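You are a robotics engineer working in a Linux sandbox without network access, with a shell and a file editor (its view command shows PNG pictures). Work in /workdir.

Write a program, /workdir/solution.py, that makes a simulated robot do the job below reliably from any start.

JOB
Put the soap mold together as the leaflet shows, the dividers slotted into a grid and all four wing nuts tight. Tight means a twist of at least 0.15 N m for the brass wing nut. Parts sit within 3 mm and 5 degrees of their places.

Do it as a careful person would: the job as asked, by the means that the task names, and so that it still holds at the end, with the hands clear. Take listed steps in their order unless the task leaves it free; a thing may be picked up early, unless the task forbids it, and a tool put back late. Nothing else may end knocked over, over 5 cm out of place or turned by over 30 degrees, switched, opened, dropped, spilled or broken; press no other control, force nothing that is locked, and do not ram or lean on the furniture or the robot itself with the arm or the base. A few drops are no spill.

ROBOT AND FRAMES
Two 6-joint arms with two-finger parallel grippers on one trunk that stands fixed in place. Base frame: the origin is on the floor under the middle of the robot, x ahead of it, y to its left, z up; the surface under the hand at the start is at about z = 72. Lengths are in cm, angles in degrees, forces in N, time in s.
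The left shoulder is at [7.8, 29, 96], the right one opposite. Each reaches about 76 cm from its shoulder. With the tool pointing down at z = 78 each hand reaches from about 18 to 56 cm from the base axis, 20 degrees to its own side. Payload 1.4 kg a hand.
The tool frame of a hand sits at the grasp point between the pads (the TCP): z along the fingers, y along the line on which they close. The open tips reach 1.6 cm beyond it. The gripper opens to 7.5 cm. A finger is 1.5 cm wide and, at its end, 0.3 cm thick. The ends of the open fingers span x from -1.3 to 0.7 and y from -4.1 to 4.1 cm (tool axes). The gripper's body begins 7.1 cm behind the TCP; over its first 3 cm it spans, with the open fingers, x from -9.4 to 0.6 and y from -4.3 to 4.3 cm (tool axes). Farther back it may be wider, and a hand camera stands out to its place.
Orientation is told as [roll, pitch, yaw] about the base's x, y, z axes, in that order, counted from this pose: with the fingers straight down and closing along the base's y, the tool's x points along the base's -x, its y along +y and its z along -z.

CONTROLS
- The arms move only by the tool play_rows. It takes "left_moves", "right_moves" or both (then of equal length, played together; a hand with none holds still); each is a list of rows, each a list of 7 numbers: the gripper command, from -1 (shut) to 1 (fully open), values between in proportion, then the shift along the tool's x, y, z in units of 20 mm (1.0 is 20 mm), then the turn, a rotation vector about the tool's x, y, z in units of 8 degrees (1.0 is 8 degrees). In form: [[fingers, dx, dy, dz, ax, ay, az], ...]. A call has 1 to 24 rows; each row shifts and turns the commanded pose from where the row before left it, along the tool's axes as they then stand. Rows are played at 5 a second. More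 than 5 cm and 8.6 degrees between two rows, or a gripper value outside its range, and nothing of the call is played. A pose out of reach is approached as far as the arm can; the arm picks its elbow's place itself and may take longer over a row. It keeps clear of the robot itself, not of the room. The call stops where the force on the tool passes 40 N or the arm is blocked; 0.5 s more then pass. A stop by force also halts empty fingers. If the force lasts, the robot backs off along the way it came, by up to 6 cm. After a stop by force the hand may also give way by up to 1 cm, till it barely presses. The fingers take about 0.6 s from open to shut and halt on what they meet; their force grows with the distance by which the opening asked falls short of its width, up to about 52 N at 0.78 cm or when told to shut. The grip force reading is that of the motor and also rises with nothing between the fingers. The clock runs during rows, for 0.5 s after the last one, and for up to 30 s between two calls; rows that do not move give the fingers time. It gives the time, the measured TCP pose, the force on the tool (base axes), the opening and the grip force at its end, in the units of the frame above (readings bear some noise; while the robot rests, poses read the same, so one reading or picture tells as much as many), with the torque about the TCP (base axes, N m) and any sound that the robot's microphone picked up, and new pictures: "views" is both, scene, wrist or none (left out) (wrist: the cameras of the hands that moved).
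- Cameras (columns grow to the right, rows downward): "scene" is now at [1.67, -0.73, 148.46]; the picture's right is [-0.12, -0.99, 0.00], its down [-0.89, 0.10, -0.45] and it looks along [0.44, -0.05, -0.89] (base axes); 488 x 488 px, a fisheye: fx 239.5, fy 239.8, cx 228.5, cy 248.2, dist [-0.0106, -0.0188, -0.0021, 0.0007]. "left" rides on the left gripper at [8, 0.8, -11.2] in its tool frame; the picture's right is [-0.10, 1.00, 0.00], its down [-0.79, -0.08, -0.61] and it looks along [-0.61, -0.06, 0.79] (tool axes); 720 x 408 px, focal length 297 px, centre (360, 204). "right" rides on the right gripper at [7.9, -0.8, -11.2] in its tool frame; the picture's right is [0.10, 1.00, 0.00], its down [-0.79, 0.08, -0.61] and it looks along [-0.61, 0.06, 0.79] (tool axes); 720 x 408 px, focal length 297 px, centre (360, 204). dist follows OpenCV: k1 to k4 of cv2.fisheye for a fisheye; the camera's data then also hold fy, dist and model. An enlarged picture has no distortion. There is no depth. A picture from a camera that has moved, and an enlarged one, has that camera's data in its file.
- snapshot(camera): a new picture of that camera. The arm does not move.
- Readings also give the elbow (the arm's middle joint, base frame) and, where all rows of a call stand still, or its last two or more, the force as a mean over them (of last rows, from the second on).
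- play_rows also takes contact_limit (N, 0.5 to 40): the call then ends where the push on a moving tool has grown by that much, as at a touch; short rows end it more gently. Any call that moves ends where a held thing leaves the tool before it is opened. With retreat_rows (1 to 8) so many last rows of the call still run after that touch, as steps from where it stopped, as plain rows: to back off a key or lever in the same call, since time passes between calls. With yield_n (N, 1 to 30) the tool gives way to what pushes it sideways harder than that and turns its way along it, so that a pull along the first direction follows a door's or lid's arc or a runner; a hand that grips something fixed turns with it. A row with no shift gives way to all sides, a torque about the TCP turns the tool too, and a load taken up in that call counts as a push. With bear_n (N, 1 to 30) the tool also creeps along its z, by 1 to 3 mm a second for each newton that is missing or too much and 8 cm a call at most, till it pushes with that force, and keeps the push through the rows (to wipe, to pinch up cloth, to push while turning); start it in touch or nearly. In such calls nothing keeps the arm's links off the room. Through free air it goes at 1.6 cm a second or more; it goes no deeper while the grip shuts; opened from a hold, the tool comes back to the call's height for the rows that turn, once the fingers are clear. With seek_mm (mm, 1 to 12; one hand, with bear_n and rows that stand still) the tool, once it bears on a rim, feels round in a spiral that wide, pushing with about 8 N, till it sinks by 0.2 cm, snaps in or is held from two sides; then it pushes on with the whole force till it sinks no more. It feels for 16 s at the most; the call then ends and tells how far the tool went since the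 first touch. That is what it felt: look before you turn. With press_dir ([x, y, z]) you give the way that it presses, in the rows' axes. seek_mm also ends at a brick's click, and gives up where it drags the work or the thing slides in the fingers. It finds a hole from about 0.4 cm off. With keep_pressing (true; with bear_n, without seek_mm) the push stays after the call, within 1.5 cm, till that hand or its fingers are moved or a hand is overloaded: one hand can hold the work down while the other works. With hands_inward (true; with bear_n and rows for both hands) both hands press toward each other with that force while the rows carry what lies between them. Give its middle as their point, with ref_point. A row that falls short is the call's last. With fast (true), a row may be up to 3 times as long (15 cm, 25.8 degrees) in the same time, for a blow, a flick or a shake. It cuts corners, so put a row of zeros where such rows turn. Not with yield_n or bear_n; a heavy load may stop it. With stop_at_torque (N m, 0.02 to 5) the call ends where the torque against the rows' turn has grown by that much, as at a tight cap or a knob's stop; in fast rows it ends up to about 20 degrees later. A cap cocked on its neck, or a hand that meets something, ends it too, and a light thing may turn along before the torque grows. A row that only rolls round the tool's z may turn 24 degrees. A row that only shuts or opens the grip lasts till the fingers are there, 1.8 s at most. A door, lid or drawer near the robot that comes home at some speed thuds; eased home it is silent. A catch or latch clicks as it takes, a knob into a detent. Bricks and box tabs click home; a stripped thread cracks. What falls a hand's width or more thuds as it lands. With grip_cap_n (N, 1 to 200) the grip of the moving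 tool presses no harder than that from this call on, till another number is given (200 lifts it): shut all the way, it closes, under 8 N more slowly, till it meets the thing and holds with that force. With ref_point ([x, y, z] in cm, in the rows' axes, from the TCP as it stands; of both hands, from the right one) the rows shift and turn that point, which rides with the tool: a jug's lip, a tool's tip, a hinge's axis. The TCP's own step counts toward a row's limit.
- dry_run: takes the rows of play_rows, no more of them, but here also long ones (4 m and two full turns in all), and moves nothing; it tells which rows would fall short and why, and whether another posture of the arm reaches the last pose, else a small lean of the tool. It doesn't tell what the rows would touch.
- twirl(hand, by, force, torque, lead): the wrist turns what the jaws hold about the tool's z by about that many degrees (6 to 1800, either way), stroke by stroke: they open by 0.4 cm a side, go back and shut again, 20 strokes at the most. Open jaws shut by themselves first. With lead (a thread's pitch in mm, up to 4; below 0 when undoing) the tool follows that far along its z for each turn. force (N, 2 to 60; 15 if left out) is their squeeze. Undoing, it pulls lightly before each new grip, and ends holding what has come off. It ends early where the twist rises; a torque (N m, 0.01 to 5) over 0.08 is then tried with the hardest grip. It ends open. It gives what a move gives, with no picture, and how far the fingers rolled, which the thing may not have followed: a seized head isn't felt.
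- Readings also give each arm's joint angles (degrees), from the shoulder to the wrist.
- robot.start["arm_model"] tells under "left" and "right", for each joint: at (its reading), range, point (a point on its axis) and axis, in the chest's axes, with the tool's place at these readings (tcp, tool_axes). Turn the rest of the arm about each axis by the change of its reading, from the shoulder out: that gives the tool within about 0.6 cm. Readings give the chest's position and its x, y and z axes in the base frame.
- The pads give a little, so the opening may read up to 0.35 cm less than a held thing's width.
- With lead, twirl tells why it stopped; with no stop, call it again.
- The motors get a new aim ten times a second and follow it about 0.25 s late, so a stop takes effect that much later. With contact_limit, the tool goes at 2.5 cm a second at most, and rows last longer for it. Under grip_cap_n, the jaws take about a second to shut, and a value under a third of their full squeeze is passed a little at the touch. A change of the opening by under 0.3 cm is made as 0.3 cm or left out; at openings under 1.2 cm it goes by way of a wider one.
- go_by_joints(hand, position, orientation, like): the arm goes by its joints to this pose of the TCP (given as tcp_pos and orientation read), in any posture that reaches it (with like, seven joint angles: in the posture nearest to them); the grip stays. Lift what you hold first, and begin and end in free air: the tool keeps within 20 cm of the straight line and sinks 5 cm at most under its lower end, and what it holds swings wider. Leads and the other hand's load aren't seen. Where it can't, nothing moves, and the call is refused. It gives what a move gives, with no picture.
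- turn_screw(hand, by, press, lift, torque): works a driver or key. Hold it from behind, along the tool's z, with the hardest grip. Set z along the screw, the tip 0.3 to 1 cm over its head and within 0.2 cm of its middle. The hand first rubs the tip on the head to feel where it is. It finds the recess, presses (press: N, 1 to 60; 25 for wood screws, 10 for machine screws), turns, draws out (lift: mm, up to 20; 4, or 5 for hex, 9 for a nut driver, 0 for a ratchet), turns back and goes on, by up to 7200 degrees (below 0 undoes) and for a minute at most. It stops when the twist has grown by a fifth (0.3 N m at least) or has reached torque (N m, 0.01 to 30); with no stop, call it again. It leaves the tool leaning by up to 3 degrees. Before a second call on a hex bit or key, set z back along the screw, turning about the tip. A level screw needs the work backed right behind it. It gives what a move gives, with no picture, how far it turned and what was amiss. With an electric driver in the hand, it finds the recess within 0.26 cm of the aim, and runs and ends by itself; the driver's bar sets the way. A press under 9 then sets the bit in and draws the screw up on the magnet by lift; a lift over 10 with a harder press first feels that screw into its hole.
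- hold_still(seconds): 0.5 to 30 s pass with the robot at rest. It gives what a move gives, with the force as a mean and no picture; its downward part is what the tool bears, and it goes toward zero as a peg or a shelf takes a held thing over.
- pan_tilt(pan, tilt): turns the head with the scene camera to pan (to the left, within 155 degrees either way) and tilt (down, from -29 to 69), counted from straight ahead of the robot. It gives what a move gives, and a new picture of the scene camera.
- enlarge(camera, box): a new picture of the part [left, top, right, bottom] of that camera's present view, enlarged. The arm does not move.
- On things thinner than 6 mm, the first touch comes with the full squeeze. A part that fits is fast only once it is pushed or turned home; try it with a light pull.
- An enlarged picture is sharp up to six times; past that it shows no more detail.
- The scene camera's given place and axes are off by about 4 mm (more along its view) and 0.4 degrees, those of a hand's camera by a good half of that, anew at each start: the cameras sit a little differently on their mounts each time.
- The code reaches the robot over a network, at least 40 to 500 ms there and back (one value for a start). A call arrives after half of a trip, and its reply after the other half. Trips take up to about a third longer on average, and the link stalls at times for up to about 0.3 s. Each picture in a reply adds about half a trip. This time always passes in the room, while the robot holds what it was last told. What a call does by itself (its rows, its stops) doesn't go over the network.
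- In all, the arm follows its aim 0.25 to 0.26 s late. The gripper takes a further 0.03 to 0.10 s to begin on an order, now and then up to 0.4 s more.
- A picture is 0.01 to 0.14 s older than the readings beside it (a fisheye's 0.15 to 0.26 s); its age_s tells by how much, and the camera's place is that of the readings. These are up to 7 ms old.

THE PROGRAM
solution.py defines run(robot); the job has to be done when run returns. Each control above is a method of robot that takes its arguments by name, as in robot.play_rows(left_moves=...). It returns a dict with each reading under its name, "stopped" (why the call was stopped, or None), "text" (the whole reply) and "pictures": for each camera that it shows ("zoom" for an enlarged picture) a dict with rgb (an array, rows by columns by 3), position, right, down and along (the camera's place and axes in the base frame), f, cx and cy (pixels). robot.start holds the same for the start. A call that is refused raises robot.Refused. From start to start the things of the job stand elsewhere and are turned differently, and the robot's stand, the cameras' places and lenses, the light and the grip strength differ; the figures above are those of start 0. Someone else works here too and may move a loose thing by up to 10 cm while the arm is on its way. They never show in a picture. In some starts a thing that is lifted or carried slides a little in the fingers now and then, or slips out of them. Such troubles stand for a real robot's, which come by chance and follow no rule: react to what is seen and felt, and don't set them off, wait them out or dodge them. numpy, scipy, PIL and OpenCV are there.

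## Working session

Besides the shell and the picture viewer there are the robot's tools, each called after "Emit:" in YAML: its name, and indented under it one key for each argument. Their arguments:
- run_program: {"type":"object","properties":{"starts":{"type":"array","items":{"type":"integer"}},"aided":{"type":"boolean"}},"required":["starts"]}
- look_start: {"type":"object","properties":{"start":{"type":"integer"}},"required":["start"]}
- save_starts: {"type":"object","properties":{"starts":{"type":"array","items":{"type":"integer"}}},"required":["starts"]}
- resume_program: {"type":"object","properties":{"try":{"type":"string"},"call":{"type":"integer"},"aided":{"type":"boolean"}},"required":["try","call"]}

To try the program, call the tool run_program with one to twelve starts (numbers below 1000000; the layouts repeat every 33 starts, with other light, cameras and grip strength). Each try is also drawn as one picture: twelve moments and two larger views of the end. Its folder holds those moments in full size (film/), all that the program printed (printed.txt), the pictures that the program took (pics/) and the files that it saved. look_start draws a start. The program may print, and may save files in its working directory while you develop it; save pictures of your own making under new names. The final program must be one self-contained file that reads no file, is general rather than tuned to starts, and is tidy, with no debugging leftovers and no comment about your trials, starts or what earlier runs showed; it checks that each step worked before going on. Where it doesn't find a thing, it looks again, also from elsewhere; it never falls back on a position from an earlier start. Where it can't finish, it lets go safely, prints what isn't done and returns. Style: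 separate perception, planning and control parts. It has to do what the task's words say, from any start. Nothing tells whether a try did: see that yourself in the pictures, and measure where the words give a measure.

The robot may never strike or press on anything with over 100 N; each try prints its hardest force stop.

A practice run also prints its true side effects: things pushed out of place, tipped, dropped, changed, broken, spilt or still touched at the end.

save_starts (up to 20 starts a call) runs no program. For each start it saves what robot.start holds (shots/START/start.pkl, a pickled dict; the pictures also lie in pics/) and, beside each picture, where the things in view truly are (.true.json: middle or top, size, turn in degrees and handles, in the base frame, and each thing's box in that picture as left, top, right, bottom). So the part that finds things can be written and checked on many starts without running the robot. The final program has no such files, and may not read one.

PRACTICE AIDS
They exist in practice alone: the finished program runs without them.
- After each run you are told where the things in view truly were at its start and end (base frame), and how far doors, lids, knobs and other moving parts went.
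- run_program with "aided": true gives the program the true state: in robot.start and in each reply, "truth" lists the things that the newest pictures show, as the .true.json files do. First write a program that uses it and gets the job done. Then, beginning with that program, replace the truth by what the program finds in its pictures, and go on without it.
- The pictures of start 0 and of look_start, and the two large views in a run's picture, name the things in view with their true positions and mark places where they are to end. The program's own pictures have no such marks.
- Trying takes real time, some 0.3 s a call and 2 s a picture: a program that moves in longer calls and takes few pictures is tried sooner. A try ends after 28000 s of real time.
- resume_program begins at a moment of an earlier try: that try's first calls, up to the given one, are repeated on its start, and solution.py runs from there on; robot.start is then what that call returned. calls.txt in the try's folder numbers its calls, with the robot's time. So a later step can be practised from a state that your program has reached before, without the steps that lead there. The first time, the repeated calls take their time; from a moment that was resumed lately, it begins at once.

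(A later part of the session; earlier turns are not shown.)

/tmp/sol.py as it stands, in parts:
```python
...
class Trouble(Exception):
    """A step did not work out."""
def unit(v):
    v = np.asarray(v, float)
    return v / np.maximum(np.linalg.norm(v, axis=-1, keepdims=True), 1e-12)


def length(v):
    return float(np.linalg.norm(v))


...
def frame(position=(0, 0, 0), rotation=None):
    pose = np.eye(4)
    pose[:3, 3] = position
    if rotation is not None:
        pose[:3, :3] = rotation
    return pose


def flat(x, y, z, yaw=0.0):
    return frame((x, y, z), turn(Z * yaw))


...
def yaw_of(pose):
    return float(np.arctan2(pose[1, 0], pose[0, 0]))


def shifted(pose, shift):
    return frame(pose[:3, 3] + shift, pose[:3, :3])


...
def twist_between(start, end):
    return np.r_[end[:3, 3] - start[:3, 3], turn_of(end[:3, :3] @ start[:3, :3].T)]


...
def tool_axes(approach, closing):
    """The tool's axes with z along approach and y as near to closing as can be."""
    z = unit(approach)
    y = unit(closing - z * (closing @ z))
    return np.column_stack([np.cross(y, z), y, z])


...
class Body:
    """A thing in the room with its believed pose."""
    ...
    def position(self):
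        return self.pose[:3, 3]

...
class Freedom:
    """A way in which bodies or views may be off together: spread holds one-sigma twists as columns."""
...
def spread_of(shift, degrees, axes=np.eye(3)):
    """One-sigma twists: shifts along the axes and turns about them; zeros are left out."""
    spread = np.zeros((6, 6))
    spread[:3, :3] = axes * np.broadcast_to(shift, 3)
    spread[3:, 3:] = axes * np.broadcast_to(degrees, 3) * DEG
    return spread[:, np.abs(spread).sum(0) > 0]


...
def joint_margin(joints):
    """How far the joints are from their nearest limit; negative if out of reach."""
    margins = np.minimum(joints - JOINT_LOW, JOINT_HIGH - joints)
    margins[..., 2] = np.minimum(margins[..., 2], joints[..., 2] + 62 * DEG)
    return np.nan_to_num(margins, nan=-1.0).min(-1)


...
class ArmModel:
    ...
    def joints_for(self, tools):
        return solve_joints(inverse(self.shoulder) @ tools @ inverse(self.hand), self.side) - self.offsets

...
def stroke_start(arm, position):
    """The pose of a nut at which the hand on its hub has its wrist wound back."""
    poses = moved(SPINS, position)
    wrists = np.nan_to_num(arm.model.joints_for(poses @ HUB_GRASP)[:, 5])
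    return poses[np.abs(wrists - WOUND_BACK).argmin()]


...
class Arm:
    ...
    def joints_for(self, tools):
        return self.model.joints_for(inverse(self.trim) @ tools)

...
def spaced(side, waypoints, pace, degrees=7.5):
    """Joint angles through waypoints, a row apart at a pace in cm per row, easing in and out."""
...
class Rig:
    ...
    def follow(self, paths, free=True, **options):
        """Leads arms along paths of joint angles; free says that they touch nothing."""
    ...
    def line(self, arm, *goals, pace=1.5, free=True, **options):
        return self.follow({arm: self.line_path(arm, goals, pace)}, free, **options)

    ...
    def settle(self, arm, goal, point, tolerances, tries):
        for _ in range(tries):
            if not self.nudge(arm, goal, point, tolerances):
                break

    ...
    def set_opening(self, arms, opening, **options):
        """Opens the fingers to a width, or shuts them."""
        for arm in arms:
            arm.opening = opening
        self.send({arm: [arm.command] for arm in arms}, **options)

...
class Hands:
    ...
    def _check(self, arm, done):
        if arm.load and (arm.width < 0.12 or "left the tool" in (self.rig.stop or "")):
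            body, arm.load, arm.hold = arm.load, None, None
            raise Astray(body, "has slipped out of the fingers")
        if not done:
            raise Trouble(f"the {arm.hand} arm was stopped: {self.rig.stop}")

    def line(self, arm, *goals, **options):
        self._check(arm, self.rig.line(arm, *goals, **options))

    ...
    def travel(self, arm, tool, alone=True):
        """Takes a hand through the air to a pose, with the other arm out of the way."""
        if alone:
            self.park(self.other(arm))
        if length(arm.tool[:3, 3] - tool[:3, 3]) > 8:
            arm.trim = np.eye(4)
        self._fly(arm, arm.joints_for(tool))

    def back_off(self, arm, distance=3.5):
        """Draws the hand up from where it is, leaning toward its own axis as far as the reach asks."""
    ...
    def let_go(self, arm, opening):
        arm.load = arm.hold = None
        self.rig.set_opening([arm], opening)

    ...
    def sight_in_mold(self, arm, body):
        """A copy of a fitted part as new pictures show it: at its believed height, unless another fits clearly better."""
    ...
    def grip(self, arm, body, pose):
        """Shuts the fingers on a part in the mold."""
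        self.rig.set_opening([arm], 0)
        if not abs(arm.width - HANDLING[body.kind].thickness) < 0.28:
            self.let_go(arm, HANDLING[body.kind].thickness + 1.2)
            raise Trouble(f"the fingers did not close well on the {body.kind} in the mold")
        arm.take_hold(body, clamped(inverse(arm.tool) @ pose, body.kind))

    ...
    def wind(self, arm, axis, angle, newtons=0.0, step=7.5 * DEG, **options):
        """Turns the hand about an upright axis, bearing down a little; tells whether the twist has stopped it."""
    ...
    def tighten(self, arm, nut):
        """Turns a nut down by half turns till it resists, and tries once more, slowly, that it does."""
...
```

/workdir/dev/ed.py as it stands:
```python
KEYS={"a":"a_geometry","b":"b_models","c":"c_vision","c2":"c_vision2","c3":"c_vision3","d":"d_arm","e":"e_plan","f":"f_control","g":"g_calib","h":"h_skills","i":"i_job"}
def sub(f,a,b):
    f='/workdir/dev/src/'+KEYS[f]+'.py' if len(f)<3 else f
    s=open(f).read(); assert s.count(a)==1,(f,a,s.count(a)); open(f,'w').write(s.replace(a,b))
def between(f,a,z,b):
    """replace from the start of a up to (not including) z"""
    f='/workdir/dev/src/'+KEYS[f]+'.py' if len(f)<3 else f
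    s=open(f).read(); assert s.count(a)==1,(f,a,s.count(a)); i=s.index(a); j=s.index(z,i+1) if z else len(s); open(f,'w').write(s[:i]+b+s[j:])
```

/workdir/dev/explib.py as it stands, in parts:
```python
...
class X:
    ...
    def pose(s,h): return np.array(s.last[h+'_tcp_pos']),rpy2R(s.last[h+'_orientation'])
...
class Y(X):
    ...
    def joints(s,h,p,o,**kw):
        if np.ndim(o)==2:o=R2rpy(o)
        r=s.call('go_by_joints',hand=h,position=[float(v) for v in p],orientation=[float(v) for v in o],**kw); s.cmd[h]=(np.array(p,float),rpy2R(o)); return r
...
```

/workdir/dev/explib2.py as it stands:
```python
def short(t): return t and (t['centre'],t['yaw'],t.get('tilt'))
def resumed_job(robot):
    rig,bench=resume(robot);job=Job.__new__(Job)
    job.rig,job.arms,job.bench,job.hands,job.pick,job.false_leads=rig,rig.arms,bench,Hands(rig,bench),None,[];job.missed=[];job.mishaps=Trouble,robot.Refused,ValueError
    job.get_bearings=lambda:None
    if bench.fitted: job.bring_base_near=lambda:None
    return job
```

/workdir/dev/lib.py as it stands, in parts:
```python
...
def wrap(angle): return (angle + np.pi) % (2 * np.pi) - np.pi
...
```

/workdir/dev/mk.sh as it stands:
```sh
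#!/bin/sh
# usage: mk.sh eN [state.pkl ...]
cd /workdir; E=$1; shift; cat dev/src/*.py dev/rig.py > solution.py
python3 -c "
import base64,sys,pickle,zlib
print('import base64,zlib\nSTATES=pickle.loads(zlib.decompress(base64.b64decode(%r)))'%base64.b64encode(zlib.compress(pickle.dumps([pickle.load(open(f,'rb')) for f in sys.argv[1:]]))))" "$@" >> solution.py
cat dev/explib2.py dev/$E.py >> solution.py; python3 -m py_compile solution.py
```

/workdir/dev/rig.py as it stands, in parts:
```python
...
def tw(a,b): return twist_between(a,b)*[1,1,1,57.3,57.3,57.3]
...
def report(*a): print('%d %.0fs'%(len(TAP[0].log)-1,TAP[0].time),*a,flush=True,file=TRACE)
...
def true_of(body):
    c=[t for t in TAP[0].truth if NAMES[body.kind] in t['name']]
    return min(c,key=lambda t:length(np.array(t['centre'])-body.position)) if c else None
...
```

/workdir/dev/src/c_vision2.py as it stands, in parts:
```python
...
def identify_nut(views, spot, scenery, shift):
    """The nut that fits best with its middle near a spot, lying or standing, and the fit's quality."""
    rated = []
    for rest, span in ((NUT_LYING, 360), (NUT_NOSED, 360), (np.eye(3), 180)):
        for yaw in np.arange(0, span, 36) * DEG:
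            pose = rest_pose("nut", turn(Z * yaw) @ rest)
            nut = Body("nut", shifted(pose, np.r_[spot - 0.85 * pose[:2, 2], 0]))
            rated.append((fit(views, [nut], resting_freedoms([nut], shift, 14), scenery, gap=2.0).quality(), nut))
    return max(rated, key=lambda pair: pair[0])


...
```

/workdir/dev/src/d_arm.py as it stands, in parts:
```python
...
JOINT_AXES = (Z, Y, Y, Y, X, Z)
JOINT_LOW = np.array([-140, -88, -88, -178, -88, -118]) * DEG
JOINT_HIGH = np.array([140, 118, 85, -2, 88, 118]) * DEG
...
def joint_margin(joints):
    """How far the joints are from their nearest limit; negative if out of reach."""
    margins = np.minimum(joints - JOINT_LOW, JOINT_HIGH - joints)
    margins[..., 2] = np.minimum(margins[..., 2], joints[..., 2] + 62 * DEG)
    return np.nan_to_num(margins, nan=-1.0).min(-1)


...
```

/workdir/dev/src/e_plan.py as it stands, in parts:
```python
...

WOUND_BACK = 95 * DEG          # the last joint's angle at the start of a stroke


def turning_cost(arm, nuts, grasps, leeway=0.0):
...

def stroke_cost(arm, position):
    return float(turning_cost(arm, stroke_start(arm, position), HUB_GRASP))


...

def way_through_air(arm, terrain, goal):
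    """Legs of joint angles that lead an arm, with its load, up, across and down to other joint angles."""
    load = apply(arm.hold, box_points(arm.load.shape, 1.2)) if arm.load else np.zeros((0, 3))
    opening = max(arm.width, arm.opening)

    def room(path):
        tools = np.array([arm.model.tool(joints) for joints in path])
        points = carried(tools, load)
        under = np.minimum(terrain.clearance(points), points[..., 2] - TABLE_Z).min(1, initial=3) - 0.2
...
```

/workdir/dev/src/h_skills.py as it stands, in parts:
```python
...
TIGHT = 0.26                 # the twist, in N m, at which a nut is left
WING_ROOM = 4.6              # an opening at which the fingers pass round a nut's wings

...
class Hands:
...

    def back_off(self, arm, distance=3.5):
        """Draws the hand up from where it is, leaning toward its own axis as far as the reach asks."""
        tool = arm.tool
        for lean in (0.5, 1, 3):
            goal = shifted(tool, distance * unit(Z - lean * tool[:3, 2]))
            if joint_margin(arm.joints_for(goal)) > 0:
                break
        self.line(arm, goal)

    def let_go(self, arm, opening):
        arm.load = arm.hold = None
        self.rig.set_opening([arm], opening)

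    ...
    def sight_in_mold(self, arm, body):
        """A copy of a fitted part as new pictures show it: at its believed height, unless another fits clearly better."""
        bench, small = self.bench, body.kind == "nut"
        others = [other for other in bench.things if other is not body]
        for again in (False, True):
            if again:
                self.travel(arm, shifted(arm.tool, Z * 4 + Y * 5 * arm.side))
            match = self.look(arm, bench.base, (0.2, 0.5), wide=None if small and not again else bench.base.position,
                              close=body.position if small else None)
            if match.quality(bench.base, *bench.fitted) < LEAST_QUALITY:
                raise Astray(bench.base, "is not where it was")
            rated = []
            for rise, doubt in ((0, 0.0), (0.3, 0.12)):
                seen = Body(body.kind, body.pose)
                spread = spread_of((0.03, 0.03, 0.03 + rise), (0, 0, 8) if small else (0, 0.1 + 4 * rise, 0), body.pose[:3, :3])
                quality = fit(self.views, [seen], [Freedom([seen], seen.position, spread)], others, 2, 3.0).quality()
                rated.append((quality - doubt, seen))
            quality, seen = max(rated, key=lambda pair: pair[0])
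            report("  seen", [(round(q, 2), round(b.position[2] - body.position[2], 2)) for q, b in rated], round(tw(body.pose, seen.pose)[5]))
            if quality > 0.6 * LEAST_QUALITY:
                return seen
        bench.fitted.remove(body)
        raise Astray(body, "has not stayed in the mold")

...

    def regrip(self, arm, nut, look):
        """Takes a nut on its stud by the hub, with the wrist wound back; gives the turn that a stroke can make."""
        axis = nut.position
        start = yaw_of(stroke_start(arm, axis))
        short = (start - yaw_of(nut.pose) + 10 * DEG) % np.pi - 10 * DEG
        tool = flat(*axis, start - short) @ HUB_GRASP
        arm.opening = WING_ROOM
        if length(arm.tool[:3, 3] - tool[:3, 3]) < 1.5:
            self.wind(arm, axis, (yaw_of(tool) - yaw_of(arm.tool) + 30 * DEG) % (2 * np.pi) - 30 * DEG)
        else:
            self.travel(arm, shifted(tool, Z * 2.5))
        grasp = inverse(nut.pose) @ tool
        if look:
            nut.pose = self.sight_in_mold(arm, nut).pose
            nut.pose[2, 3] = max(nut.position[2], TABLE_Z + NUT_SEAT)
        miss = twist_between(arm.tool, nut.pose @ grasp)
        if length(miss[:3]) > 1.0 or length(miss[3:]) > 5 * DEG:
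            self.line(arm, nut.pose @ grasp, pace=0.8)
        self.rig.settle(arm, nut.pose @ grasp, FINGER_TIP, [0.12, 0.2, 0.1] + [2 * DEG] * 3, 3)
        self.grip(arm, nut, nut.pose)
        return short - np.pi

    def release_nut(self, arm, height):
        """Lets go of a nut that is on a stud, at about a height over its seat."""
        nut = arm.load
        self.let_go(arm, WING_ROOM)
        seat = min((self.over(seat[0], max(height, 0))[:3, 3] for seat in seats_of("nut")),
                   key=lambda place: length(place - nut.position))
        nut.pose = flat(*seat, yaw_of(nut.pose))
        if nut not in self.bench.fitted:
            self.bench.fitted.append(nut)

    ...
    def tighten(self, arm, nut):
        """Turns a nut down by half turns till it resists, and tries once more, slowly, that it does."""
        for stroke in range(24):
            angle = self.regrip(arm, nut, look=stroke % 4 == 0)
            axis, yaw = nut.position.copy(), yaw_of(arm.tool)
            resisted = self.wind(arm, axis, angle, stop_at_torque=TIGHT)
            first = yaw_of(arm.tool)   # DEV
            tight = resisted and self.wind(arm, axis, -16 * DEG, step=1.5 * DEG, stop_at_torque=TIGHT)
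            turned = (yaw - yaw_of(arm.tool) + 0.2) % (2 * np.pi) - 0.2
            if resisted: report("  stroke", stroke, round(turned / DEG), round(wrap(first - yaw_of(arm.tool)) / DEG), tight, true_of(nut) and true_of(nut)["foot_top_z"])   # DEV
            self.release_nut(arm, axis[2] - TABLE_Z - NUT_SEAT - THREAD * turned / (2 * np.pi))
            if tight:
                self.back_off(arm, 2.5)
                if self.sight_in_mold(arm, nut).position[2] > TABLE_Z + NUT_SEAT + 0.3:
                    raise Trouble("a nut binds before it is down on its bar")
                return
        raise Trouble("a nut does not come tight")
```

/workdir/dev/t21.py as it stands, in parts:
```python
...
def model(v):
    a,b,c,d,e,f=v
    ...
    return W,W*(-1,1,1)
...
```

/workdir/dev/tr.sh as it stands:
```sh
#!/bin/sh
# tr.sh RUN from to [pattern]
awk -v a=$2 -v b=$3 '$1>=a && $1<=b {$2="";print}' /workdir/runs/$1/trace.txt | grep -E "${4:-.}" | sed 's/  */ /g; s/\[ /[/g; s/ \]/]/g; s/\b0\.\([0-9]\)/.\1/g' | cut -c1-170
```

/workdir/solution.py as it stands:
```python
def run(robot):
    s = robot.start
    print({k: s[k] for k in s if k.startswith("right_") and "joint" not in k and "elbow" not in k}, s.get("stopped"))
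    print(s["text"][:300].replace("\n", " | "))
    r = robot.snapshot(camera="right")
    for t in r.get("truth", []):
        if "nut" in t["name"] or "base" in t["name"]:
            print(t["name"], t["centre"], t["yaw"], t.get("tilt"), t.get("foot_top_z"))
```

```bash
cd /workdir/dev; cat > p.py <<'E'
from ed import *
# --- a lift that never leaves the joints' limits
sub('e','''def way_through_air(arm, terrain, goal):''','''def nearest_joints(arm, goal):
    """The joint angles well within their limits that bring the tool nearest to a goal, its place before its lean."""
    low, high = np.maximum(JOINT_LOW, np.where(np.arange(6) == 2, STRAIGHTEST, -np.inf)) + 4 * DEG, JOINT_HIGH - 4 * DEG
    return least_squares(lambda joints: twist_between(arm.trim @ arm.model.tool(joints), goal) * (1, 1, 1, 6, 6, 6),
                         np.clip(arm.joints, low + 1e-6, high - 1e-6), bounds=(low, high)).x


def way_through_air(arm, terrain, goal):''')
sub('e','''    low, high = np.maximum(JOINT_LOW, np.where(np.arange(6) == 2, STRAIGHTEST, -np.inf)) + 4 * DEG, JOINT_HIGH - 4 * DEG
''','''    low, high = JOINT_LOW + 4 * DEG, JOINT_HIGH - 4 * DEG
''')
sub('d','JOINT_LOW = np.array([-140, -88, -88, -178, -88, -118]) * DEG','JOINT_LOW = np.array([-140, -88, -62, -178, -88, -118]) * DEG      # the elbow is kept from straightening out')
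sub('d','''    margins = np.minimum(joints - JOINT_LOW, JOINT_HIGH - joints)
    margins[..., 2] = np.minimum(margins[..., 2], joints[..., 2] + 62 * DEG)
    return np.nan_to_num(margins, nan=-1.0).min(-1)
''','''    return np.nan_to_num(np.minimum(joints - JOINT_LOW, JOINT_HIGH - joints), nan=-1.0).min(-1)
''')
between('h','    def back_off(self, arm, distance=3.5):','    def let_go','''    def back_off(self, arm, distance=3.5):
        """Draws the hand up from where it is: leaning toward its own axis, or also tilting, as far as the reach asks."""
        goals = [shifted(arm.tool, distance * unit(Z - lean * arm.tool[:3, 2])) for lean in (0.5, 1, 3)]
        straight = [goal for goal in goals if joint_margin(arm.joints_for(goal)) > 1 * DEG]
        done = bool(straight) and self.rig.line(arm, straight[0])
        if not straight or self.rig.stop == OUT_OF_REACH:
            done = self.rig.follow({arm: spaced(arm.side, [arm.joints, nearest_joints(arm, goals[0])], 1.5)})
        self._check(arm, done)

''')
# --- nuts on their studs may be turned any way
between('h','''            rated = []
            for rise, doubt in ((0, 0.0), (0.3, 0.12)):''','''            quality, seen = max(rated''','''            rated = []
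            for spin, rise in itertools.product(np.arange(0, 180, 22.5) * DEG if small else [0], (0, 0.3)):
                seen = Body(body.kind, body.pose @ flat(0, 0, 0, spin))
                spread = spread_of((0.03, 0.03, 0.03 + rise), (0, 0, 8) if small else (0, 0.1 + 4 * rise, 0), body.pose[:3, :3])
                quality = fit(self.views, [seen], [Freedom([seen], seen.position, spread)], others, 2, 3.0).quality()
                rated.append((quality - 0.4 * rise - 0.04 * np.sin(spin), seen))
''')
sub('h','''            report("  seen", [(round(q, 2), round(b.position[2] - body.position[2], 2)) for q, b in rated], round(tw(body.pose, seen.pose)[5]))''',
'''            report("  seen", np.array([q for q, b in rated]).reshape(-1, 2).max(1), round(seen.position[2] - body.position[2], 2), round(wrap(2 * (yaw_of(seen.pose) - yaw_of(body.pose))) / 2 / DEG), small and true_of(body) and round(wrap(2 * (yaw_of(seen.pose) - true_of(body)["yaw"] * DEG)) / 2 / DEG))''')
sub('h','''        """A copy of a fitted part as new pictures show it: at its believed height, unless another fits clearly better."""''',
'''        """A copy of a fitted part as new pictures show it: as high and as turned as believed, unless they deny it."""''')
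sub('e','''def stroke_cost(arm, position):''','''def next_stroke(arm, nut):
    """The pose at which the hand takes a nut on its stud with the wrist wound back, and the turn it can then make."""
    start = yaw_of(stroke_start(arm, nut.position))
    short = (start - yaw_of(nut.pose) + 10 * DEG) % np.pi - 10 * DEG
    return flat(*nut.position + Z * CLEAR_OF_BAR, start - short) @ HUB_GRASP, short - np.pi


def stroke_cost(arm, position):''')
sub('e','''WOUND_BACK = 95 * DEG          # the last joint's angle at the start of a stroke
''','''WOUND_BACK = 95 * DEG          # the last joint's angle at the start of a stroke
CLEAR_OF_BAR = 0.15            # how much higher a nut is taken on its stud than on the table
''')
between('h','    def regrip(self, arm, nut, look):','    def release_nut','''    def wind_back(self, arm, nut):
        """Turns the open hand about a nut's stud to where the next stroke begins."""
        tool = next_stroke(arm, nut)[0]
        wrist = arm.joints_for(tool)[5] - arm.joints[5]
        angle = wrist + (yaw_of(tool) - yaw_of(arm.tool) - wrist + np.pi) % (2 * np.pi) - np.pi
        if abs(angle) > 4 * DEG:
            self.wind(arm, nut.position, angle)

    def regrip(self, arm, nut, look):
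        """Takes a nut on its stud by the hub, with the wrist wound back; gives the turn that a stroke can make."""
        arm.opening = WING_ROOM
        if length(arm.tool[:3, 3] - next_stroke(arm, nut)[0][:3, 3]) > 1.5:
            self.travel(arm, shifted(next_stroke(arm, nut)[0], Z * 2.5))
        self.wind_back(arm, nut)
        if look:
            nut.pose = self.sight_in_mold(arm, nut).pose
            nut.pose[2, 3] = max(nut.position[2], TABLE_Z + NUT_SEAT)
            self.wind_back(arm, nut)
        tool, angle = next_stroke(arm, nut)
        if length(arm.tool[:3, 3] - tool[:3, 3]) > 1.0:
            self.line(arm, tool, pace=0.8)
        self.rig.settle(arm, tool, FINGER_TIP, [0.12, 0.2, 0.1] + [2 * DEG] * 3, 3)
        self.grip(arm, nut, nut.pose)
        return angle

''')
sub('h','''                if self.sight_in_mold(arm, nut).position[2] > TABLE_Z + NUT_SEAT + 0.3:
                    raise Trouble("a nut binds before it is down on its bar")
''','''                seen = self.sight_in_mold(arm, nut)
                nut.pose = flat(*nut.position, yaw_of(seen.pose))
                if seen.position[2] > TABLE_Z + NUT_SEAT + 0.3:
                    raise Trouble("a nut binds before it is down on its bar")
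''')
sub('h','WING_ROOM = 4.6 ','WING_ROOM = 5.4 ')
E
python3 p.py; grep -n "JOINT_LOW" src/*.py
cat > e31.py <<'E'
def go(robot):
    MAX_CALLS[0]=700;MAX_WALL[0]=1200
    job=resumed_job(robot);rig,hands,bench=job.rig,job.hands,job.bench
    nut=bench.tight[-1];arm=min(job.arms,key=lambda a:length(a.tool[:3,3]-nut.position))
    nut.pose=nut.pose@flat(0,0,0,1.2)
    arm.opening=WING_ROOM
    for dx,dz in [(0,z) for z in (0,-.15,-.3,-.45,.15,.3,.45,.6,.75)]+[(x,.15) for x in (-.2,.2,-.35,.35,-.5,.5,-.65,.65)]:
        hands.travel(arm,shifted(next_stroke(arm,nut)[0],Z*2.5))
        seen=hands.sight_in_mold(arm,nut);nut.pose=flat(*nut.position[:2],TABLE_Z+NUT_SEAT,yaw_of(seen.pose))
        hands.wind_back(arm,nut)
        t0=shifted(next_stroke(arm,nut)[0],-Z*CLEAR_OF_BAR);ax=unit(-t0[:3,0]*(1,1,0))
        tool=shifted(t0,Z*dz+ax*dx)
        hands.line(arm,tool,pace=.8);rig.settle(arm,tool,FINGER_TIP,[.06,.2,.06]+[2*DEG]*3,4)
        a=arm.tool;rig.set_opening([arm],0);d=arm.tool[:3,3]-a[:3,3]
        print('dx %.2f dz %.2f got %.2f %.2f yaw %.0f  w %.2f moved %.2f'%(dx,dz,(a[:3,3]-t0[:3,3])@ax,a[2,3]-t0[2,3],yaw_of(frame(rotation=tool_axes(Z,np.cross(Z,ax))))/DEG,arm.width,d@ax))
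        hands.let_go(arm,WING_ROOM);hands.back_off(arm,2.5)
    bench.tight=[];nut.pose=nut.pose@flat(0,0,0,-1.3);hands.tighten(arm,nut)
E
cd ..; sh dev/mk.sh e31 runs/040_start40/state_0636_tight.pkl; python3 dev/final.py /tmp/x.py
```

```text
src/d_arm.py:11:JOINT_LOW = np.array([-140, -88, -62, -178, -88, -118]) * DEG      # the elbow is kept from straightening out
src/d_arm.py:101:    return np.nan_to_num(np.minimum(joints - JOINT_LOW, JOINT_HIGH - joints), nan=-1.0).min(-1)
src/e_plan.py:844:    low, high = JOINT_LOW + 4 * DEG, JOINT_HIGH - 4 * DEG
never used: []
undefined: set()
suspect words: [] lines 3487 longest 131
```

Emit:
resume_program:
  try: "040_start40"
  call: 636
  aided: true

```text
start 40: the program ran to its end; ended at 1379 s after 170 calls; force stops 0; side effects: none; picture: runs/050_start40/film.png
truly, at the start (base frame, cm): long mold wall middle [54.3, 12.9, 74.5], turned 6.0 degrees; short mold wall middle [61.0, -35.8, 74.5], turned -109.0 degrees; dark clamp bar middle [47.4, -53.3, 72.6], turned 32.0 degrees; long mold wall middle [55.2, 18.6, 74.5], turned 3.0 degrees; short mold wall middle [70.3, -32.6, 74.5], turned -93.0 degrees; dark clamp bar middle [64.8, 43.5, 72.6], turned -142.0 degrees; long white divider middle [54.5, 29.9, 75.0], turned 2.0 degrees; long white divider middle [54.7, 25.7, 75.0], turned 2.0 degrees; short green divider middle [44.5, -28.3, 75.0], turned 3.0 degrees; short green divider middle [44.7, -32.5, 75.0], turned 3.0 degrees; short green divider middle [44.9, -36.7, 75.0], turned 3.0 degrees; short green divider middle [45.1, -40.9, 75.0], turned 3.0 degrees; brass wing nut middle [32.4, 5.6, 72.7], turned 128.0 degrees; brass wing nut middle [36.9, -1.7, 72.7], turned -93.0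 degrees; brass wing nut middle [39.3, 4.5, 72.7], turned 54.0 degrees; brass wing nut middle [44.0, 5.9, 72.7], turned 102.0 degrees
truly, at the end (base frame, cm): long mold wall middle [27.7, -5.6, 76.9], turned 90.0 degrees; short mold wall middle [35.9, -16.9, 76.9], turned 180.0 degrees; dark clamp bar middle [36.1, -17.0, 80.0], turned 0.0 degrees; long mold wall middle [44.4, -5.6, 76.9], turned -90.0 degrees; dark clamp bar middle [36.0, 5.6, 80.0], turned 180.0 degrees; long white divider middle [38.4, -5.7, 76.6], turned -90.0 degrees; long white divider middle [33.5, -5.7, 76.6], turned -90.0 degrees; short green divider middle [35.9, 0.8, 76.6], turned 0.0 degrees; short green divider middle [35.9, -3.6, 76.6], turned 0.0 degrees; short green divider middle [35.9, -7.9, 76.6], turned 0.0 degrees; short green divider middle [35.9, -12.1, 76.6], turned 0.0 degrees; brass wing nut middle [44.7, 5.7, 81.5], turned -149.0 degrees; soap mold base middle [36.0, -5.6, 76.8], turned -90.0 degrees; narrow divider holder middle [54.6, 27.8, 73.0], turned -88.0 degrees; soap mold leaflet middle [83.9, -6.1, 85.3], turned -90.0 degrees; wide divider holder middle [44.7, -34.0, 73.0], turned -87.0 degrees
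dx 0.00 dz 0.00 got 0.04 0.06 yaw 32  w 1.39 moved -0.01
dx 0.00 dz -0.15 got -0.05 -0.03 yaw 33  w 0.25 moved 1.43
dx 0.00 dz -0.30 got 0.03 -0.36 yaw 34  w 2.58 moved 0.16
dx 0.00 dz -0.45 got -0.04 -0.48 yaw 34  w 2.69 moved 0.15
dx 0.00 dz 0.15 got -0.02 0.09 yaw 34  w 1.39 moved 0.08
dx 0.00 dz 0.30 got -0.02 0.27 yaw 34  w 1.39 moved 0.01
dx 0.00 dz 0.45 got 0.02 0.57 yaw 34  w 1.39 moved -0.01
dx 0.00 dz 0.60 got 0.03 0.60 yaw 34  w 1.39 moved -0.00
dx 0.00 dz 0.75 got 0.02 0.71 yaw 34  w 1.36 moved -0.00
dx -0.20 dz 0.15 got -0.17 0.10 yaw 34  w 1.39 moved 0.17
dx 0.20 dz 0.15 got 0.23 0.10 yaw 34  w 1.39 moved 0.01
dx -0.35 dz 0.15 got -0.37 0.15 yaw 33  w 1.39 moved 0.05
dx 0.35 dz 0.15 got 0.38 0.15 yaw 34  w 1.39 moved 0.00
dx -0.50 dz 0.15 got -0.48 0.10 yaw 34  w 1.39 moved 0.14
dx 0.50 dz 0.15 got 0.53 0.20 yaw 34  w 1.39 moved -0.05
dx -0.65 dz 0.15 got -0.66 0.09 yaw 34  w 1.39 moved 0.01
dx 0.65 dz 0.15 got 0.62 -0.08 yaw 34  w 0.25 moved 0.85
wall 234 s, cpu 52 s, 171 calls
```

```bash
cd /workdir; sh dev/tr.sh 050_start40 0 999 "seen|stroke" | sed -n '1,4p;17,30p'; cd dev; cat > p.py <<'E'
from ed import *
sub('e','''    return flat(*nut.position + Z * CLEAR_OF_BAR, start - short) @ HUB_GRASP, short - np.pi''',
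'''    rise = max(CLEAR_OF_BAR - 0.5 * (nut.position[2] - TABLE_Z - NUT_SEAT), 0)
    return flat(*nut.position + Z * rise, start - short) @ HUB_GRASP, short - np.pi''')
sub('e','''CLEAR_OF_BAR = 0.15            # how much higher a nut is taken on its stud than on the table''',
'''CLEAR_OF_BAR = 0.35            # how much higher on its hub a nut is taken once it is down on its bar''')
E
python3 p.py; cd ..; sh dev/mk.sh e22; cat dev/e22.py
```

```text
3 seen [.24 .22 .21 .19 .22 .31 .33 .26] -.07 -50 -1
12 seen [.5 .48 .25 .23 .25 .26 .27 .48] -.0 1 0
23 seen [.49 .36 .24 .23 .23 .21 .23 .47] -.01 1 1
34 seen [.49 .48 .26 .23 .24 .22 .28 .36] -.01 0 0
150 seen [.51 .37 .25 .23 .25 .24 .28 .49] -.0 0 0
161 seen [.23 .21 .32 .38 .38 .3 .19 .24] -.1 76 2
166 stroke 0 27 1 True [80.6, 82.5]
170 seen [.44 .43 .42 .21 .21 .21 .21 .23] -.05 22 0
def go(robot):
    MAX_CALLS[0]=1500;MAX_WALL[0]=3600
    job_run(robot)
```

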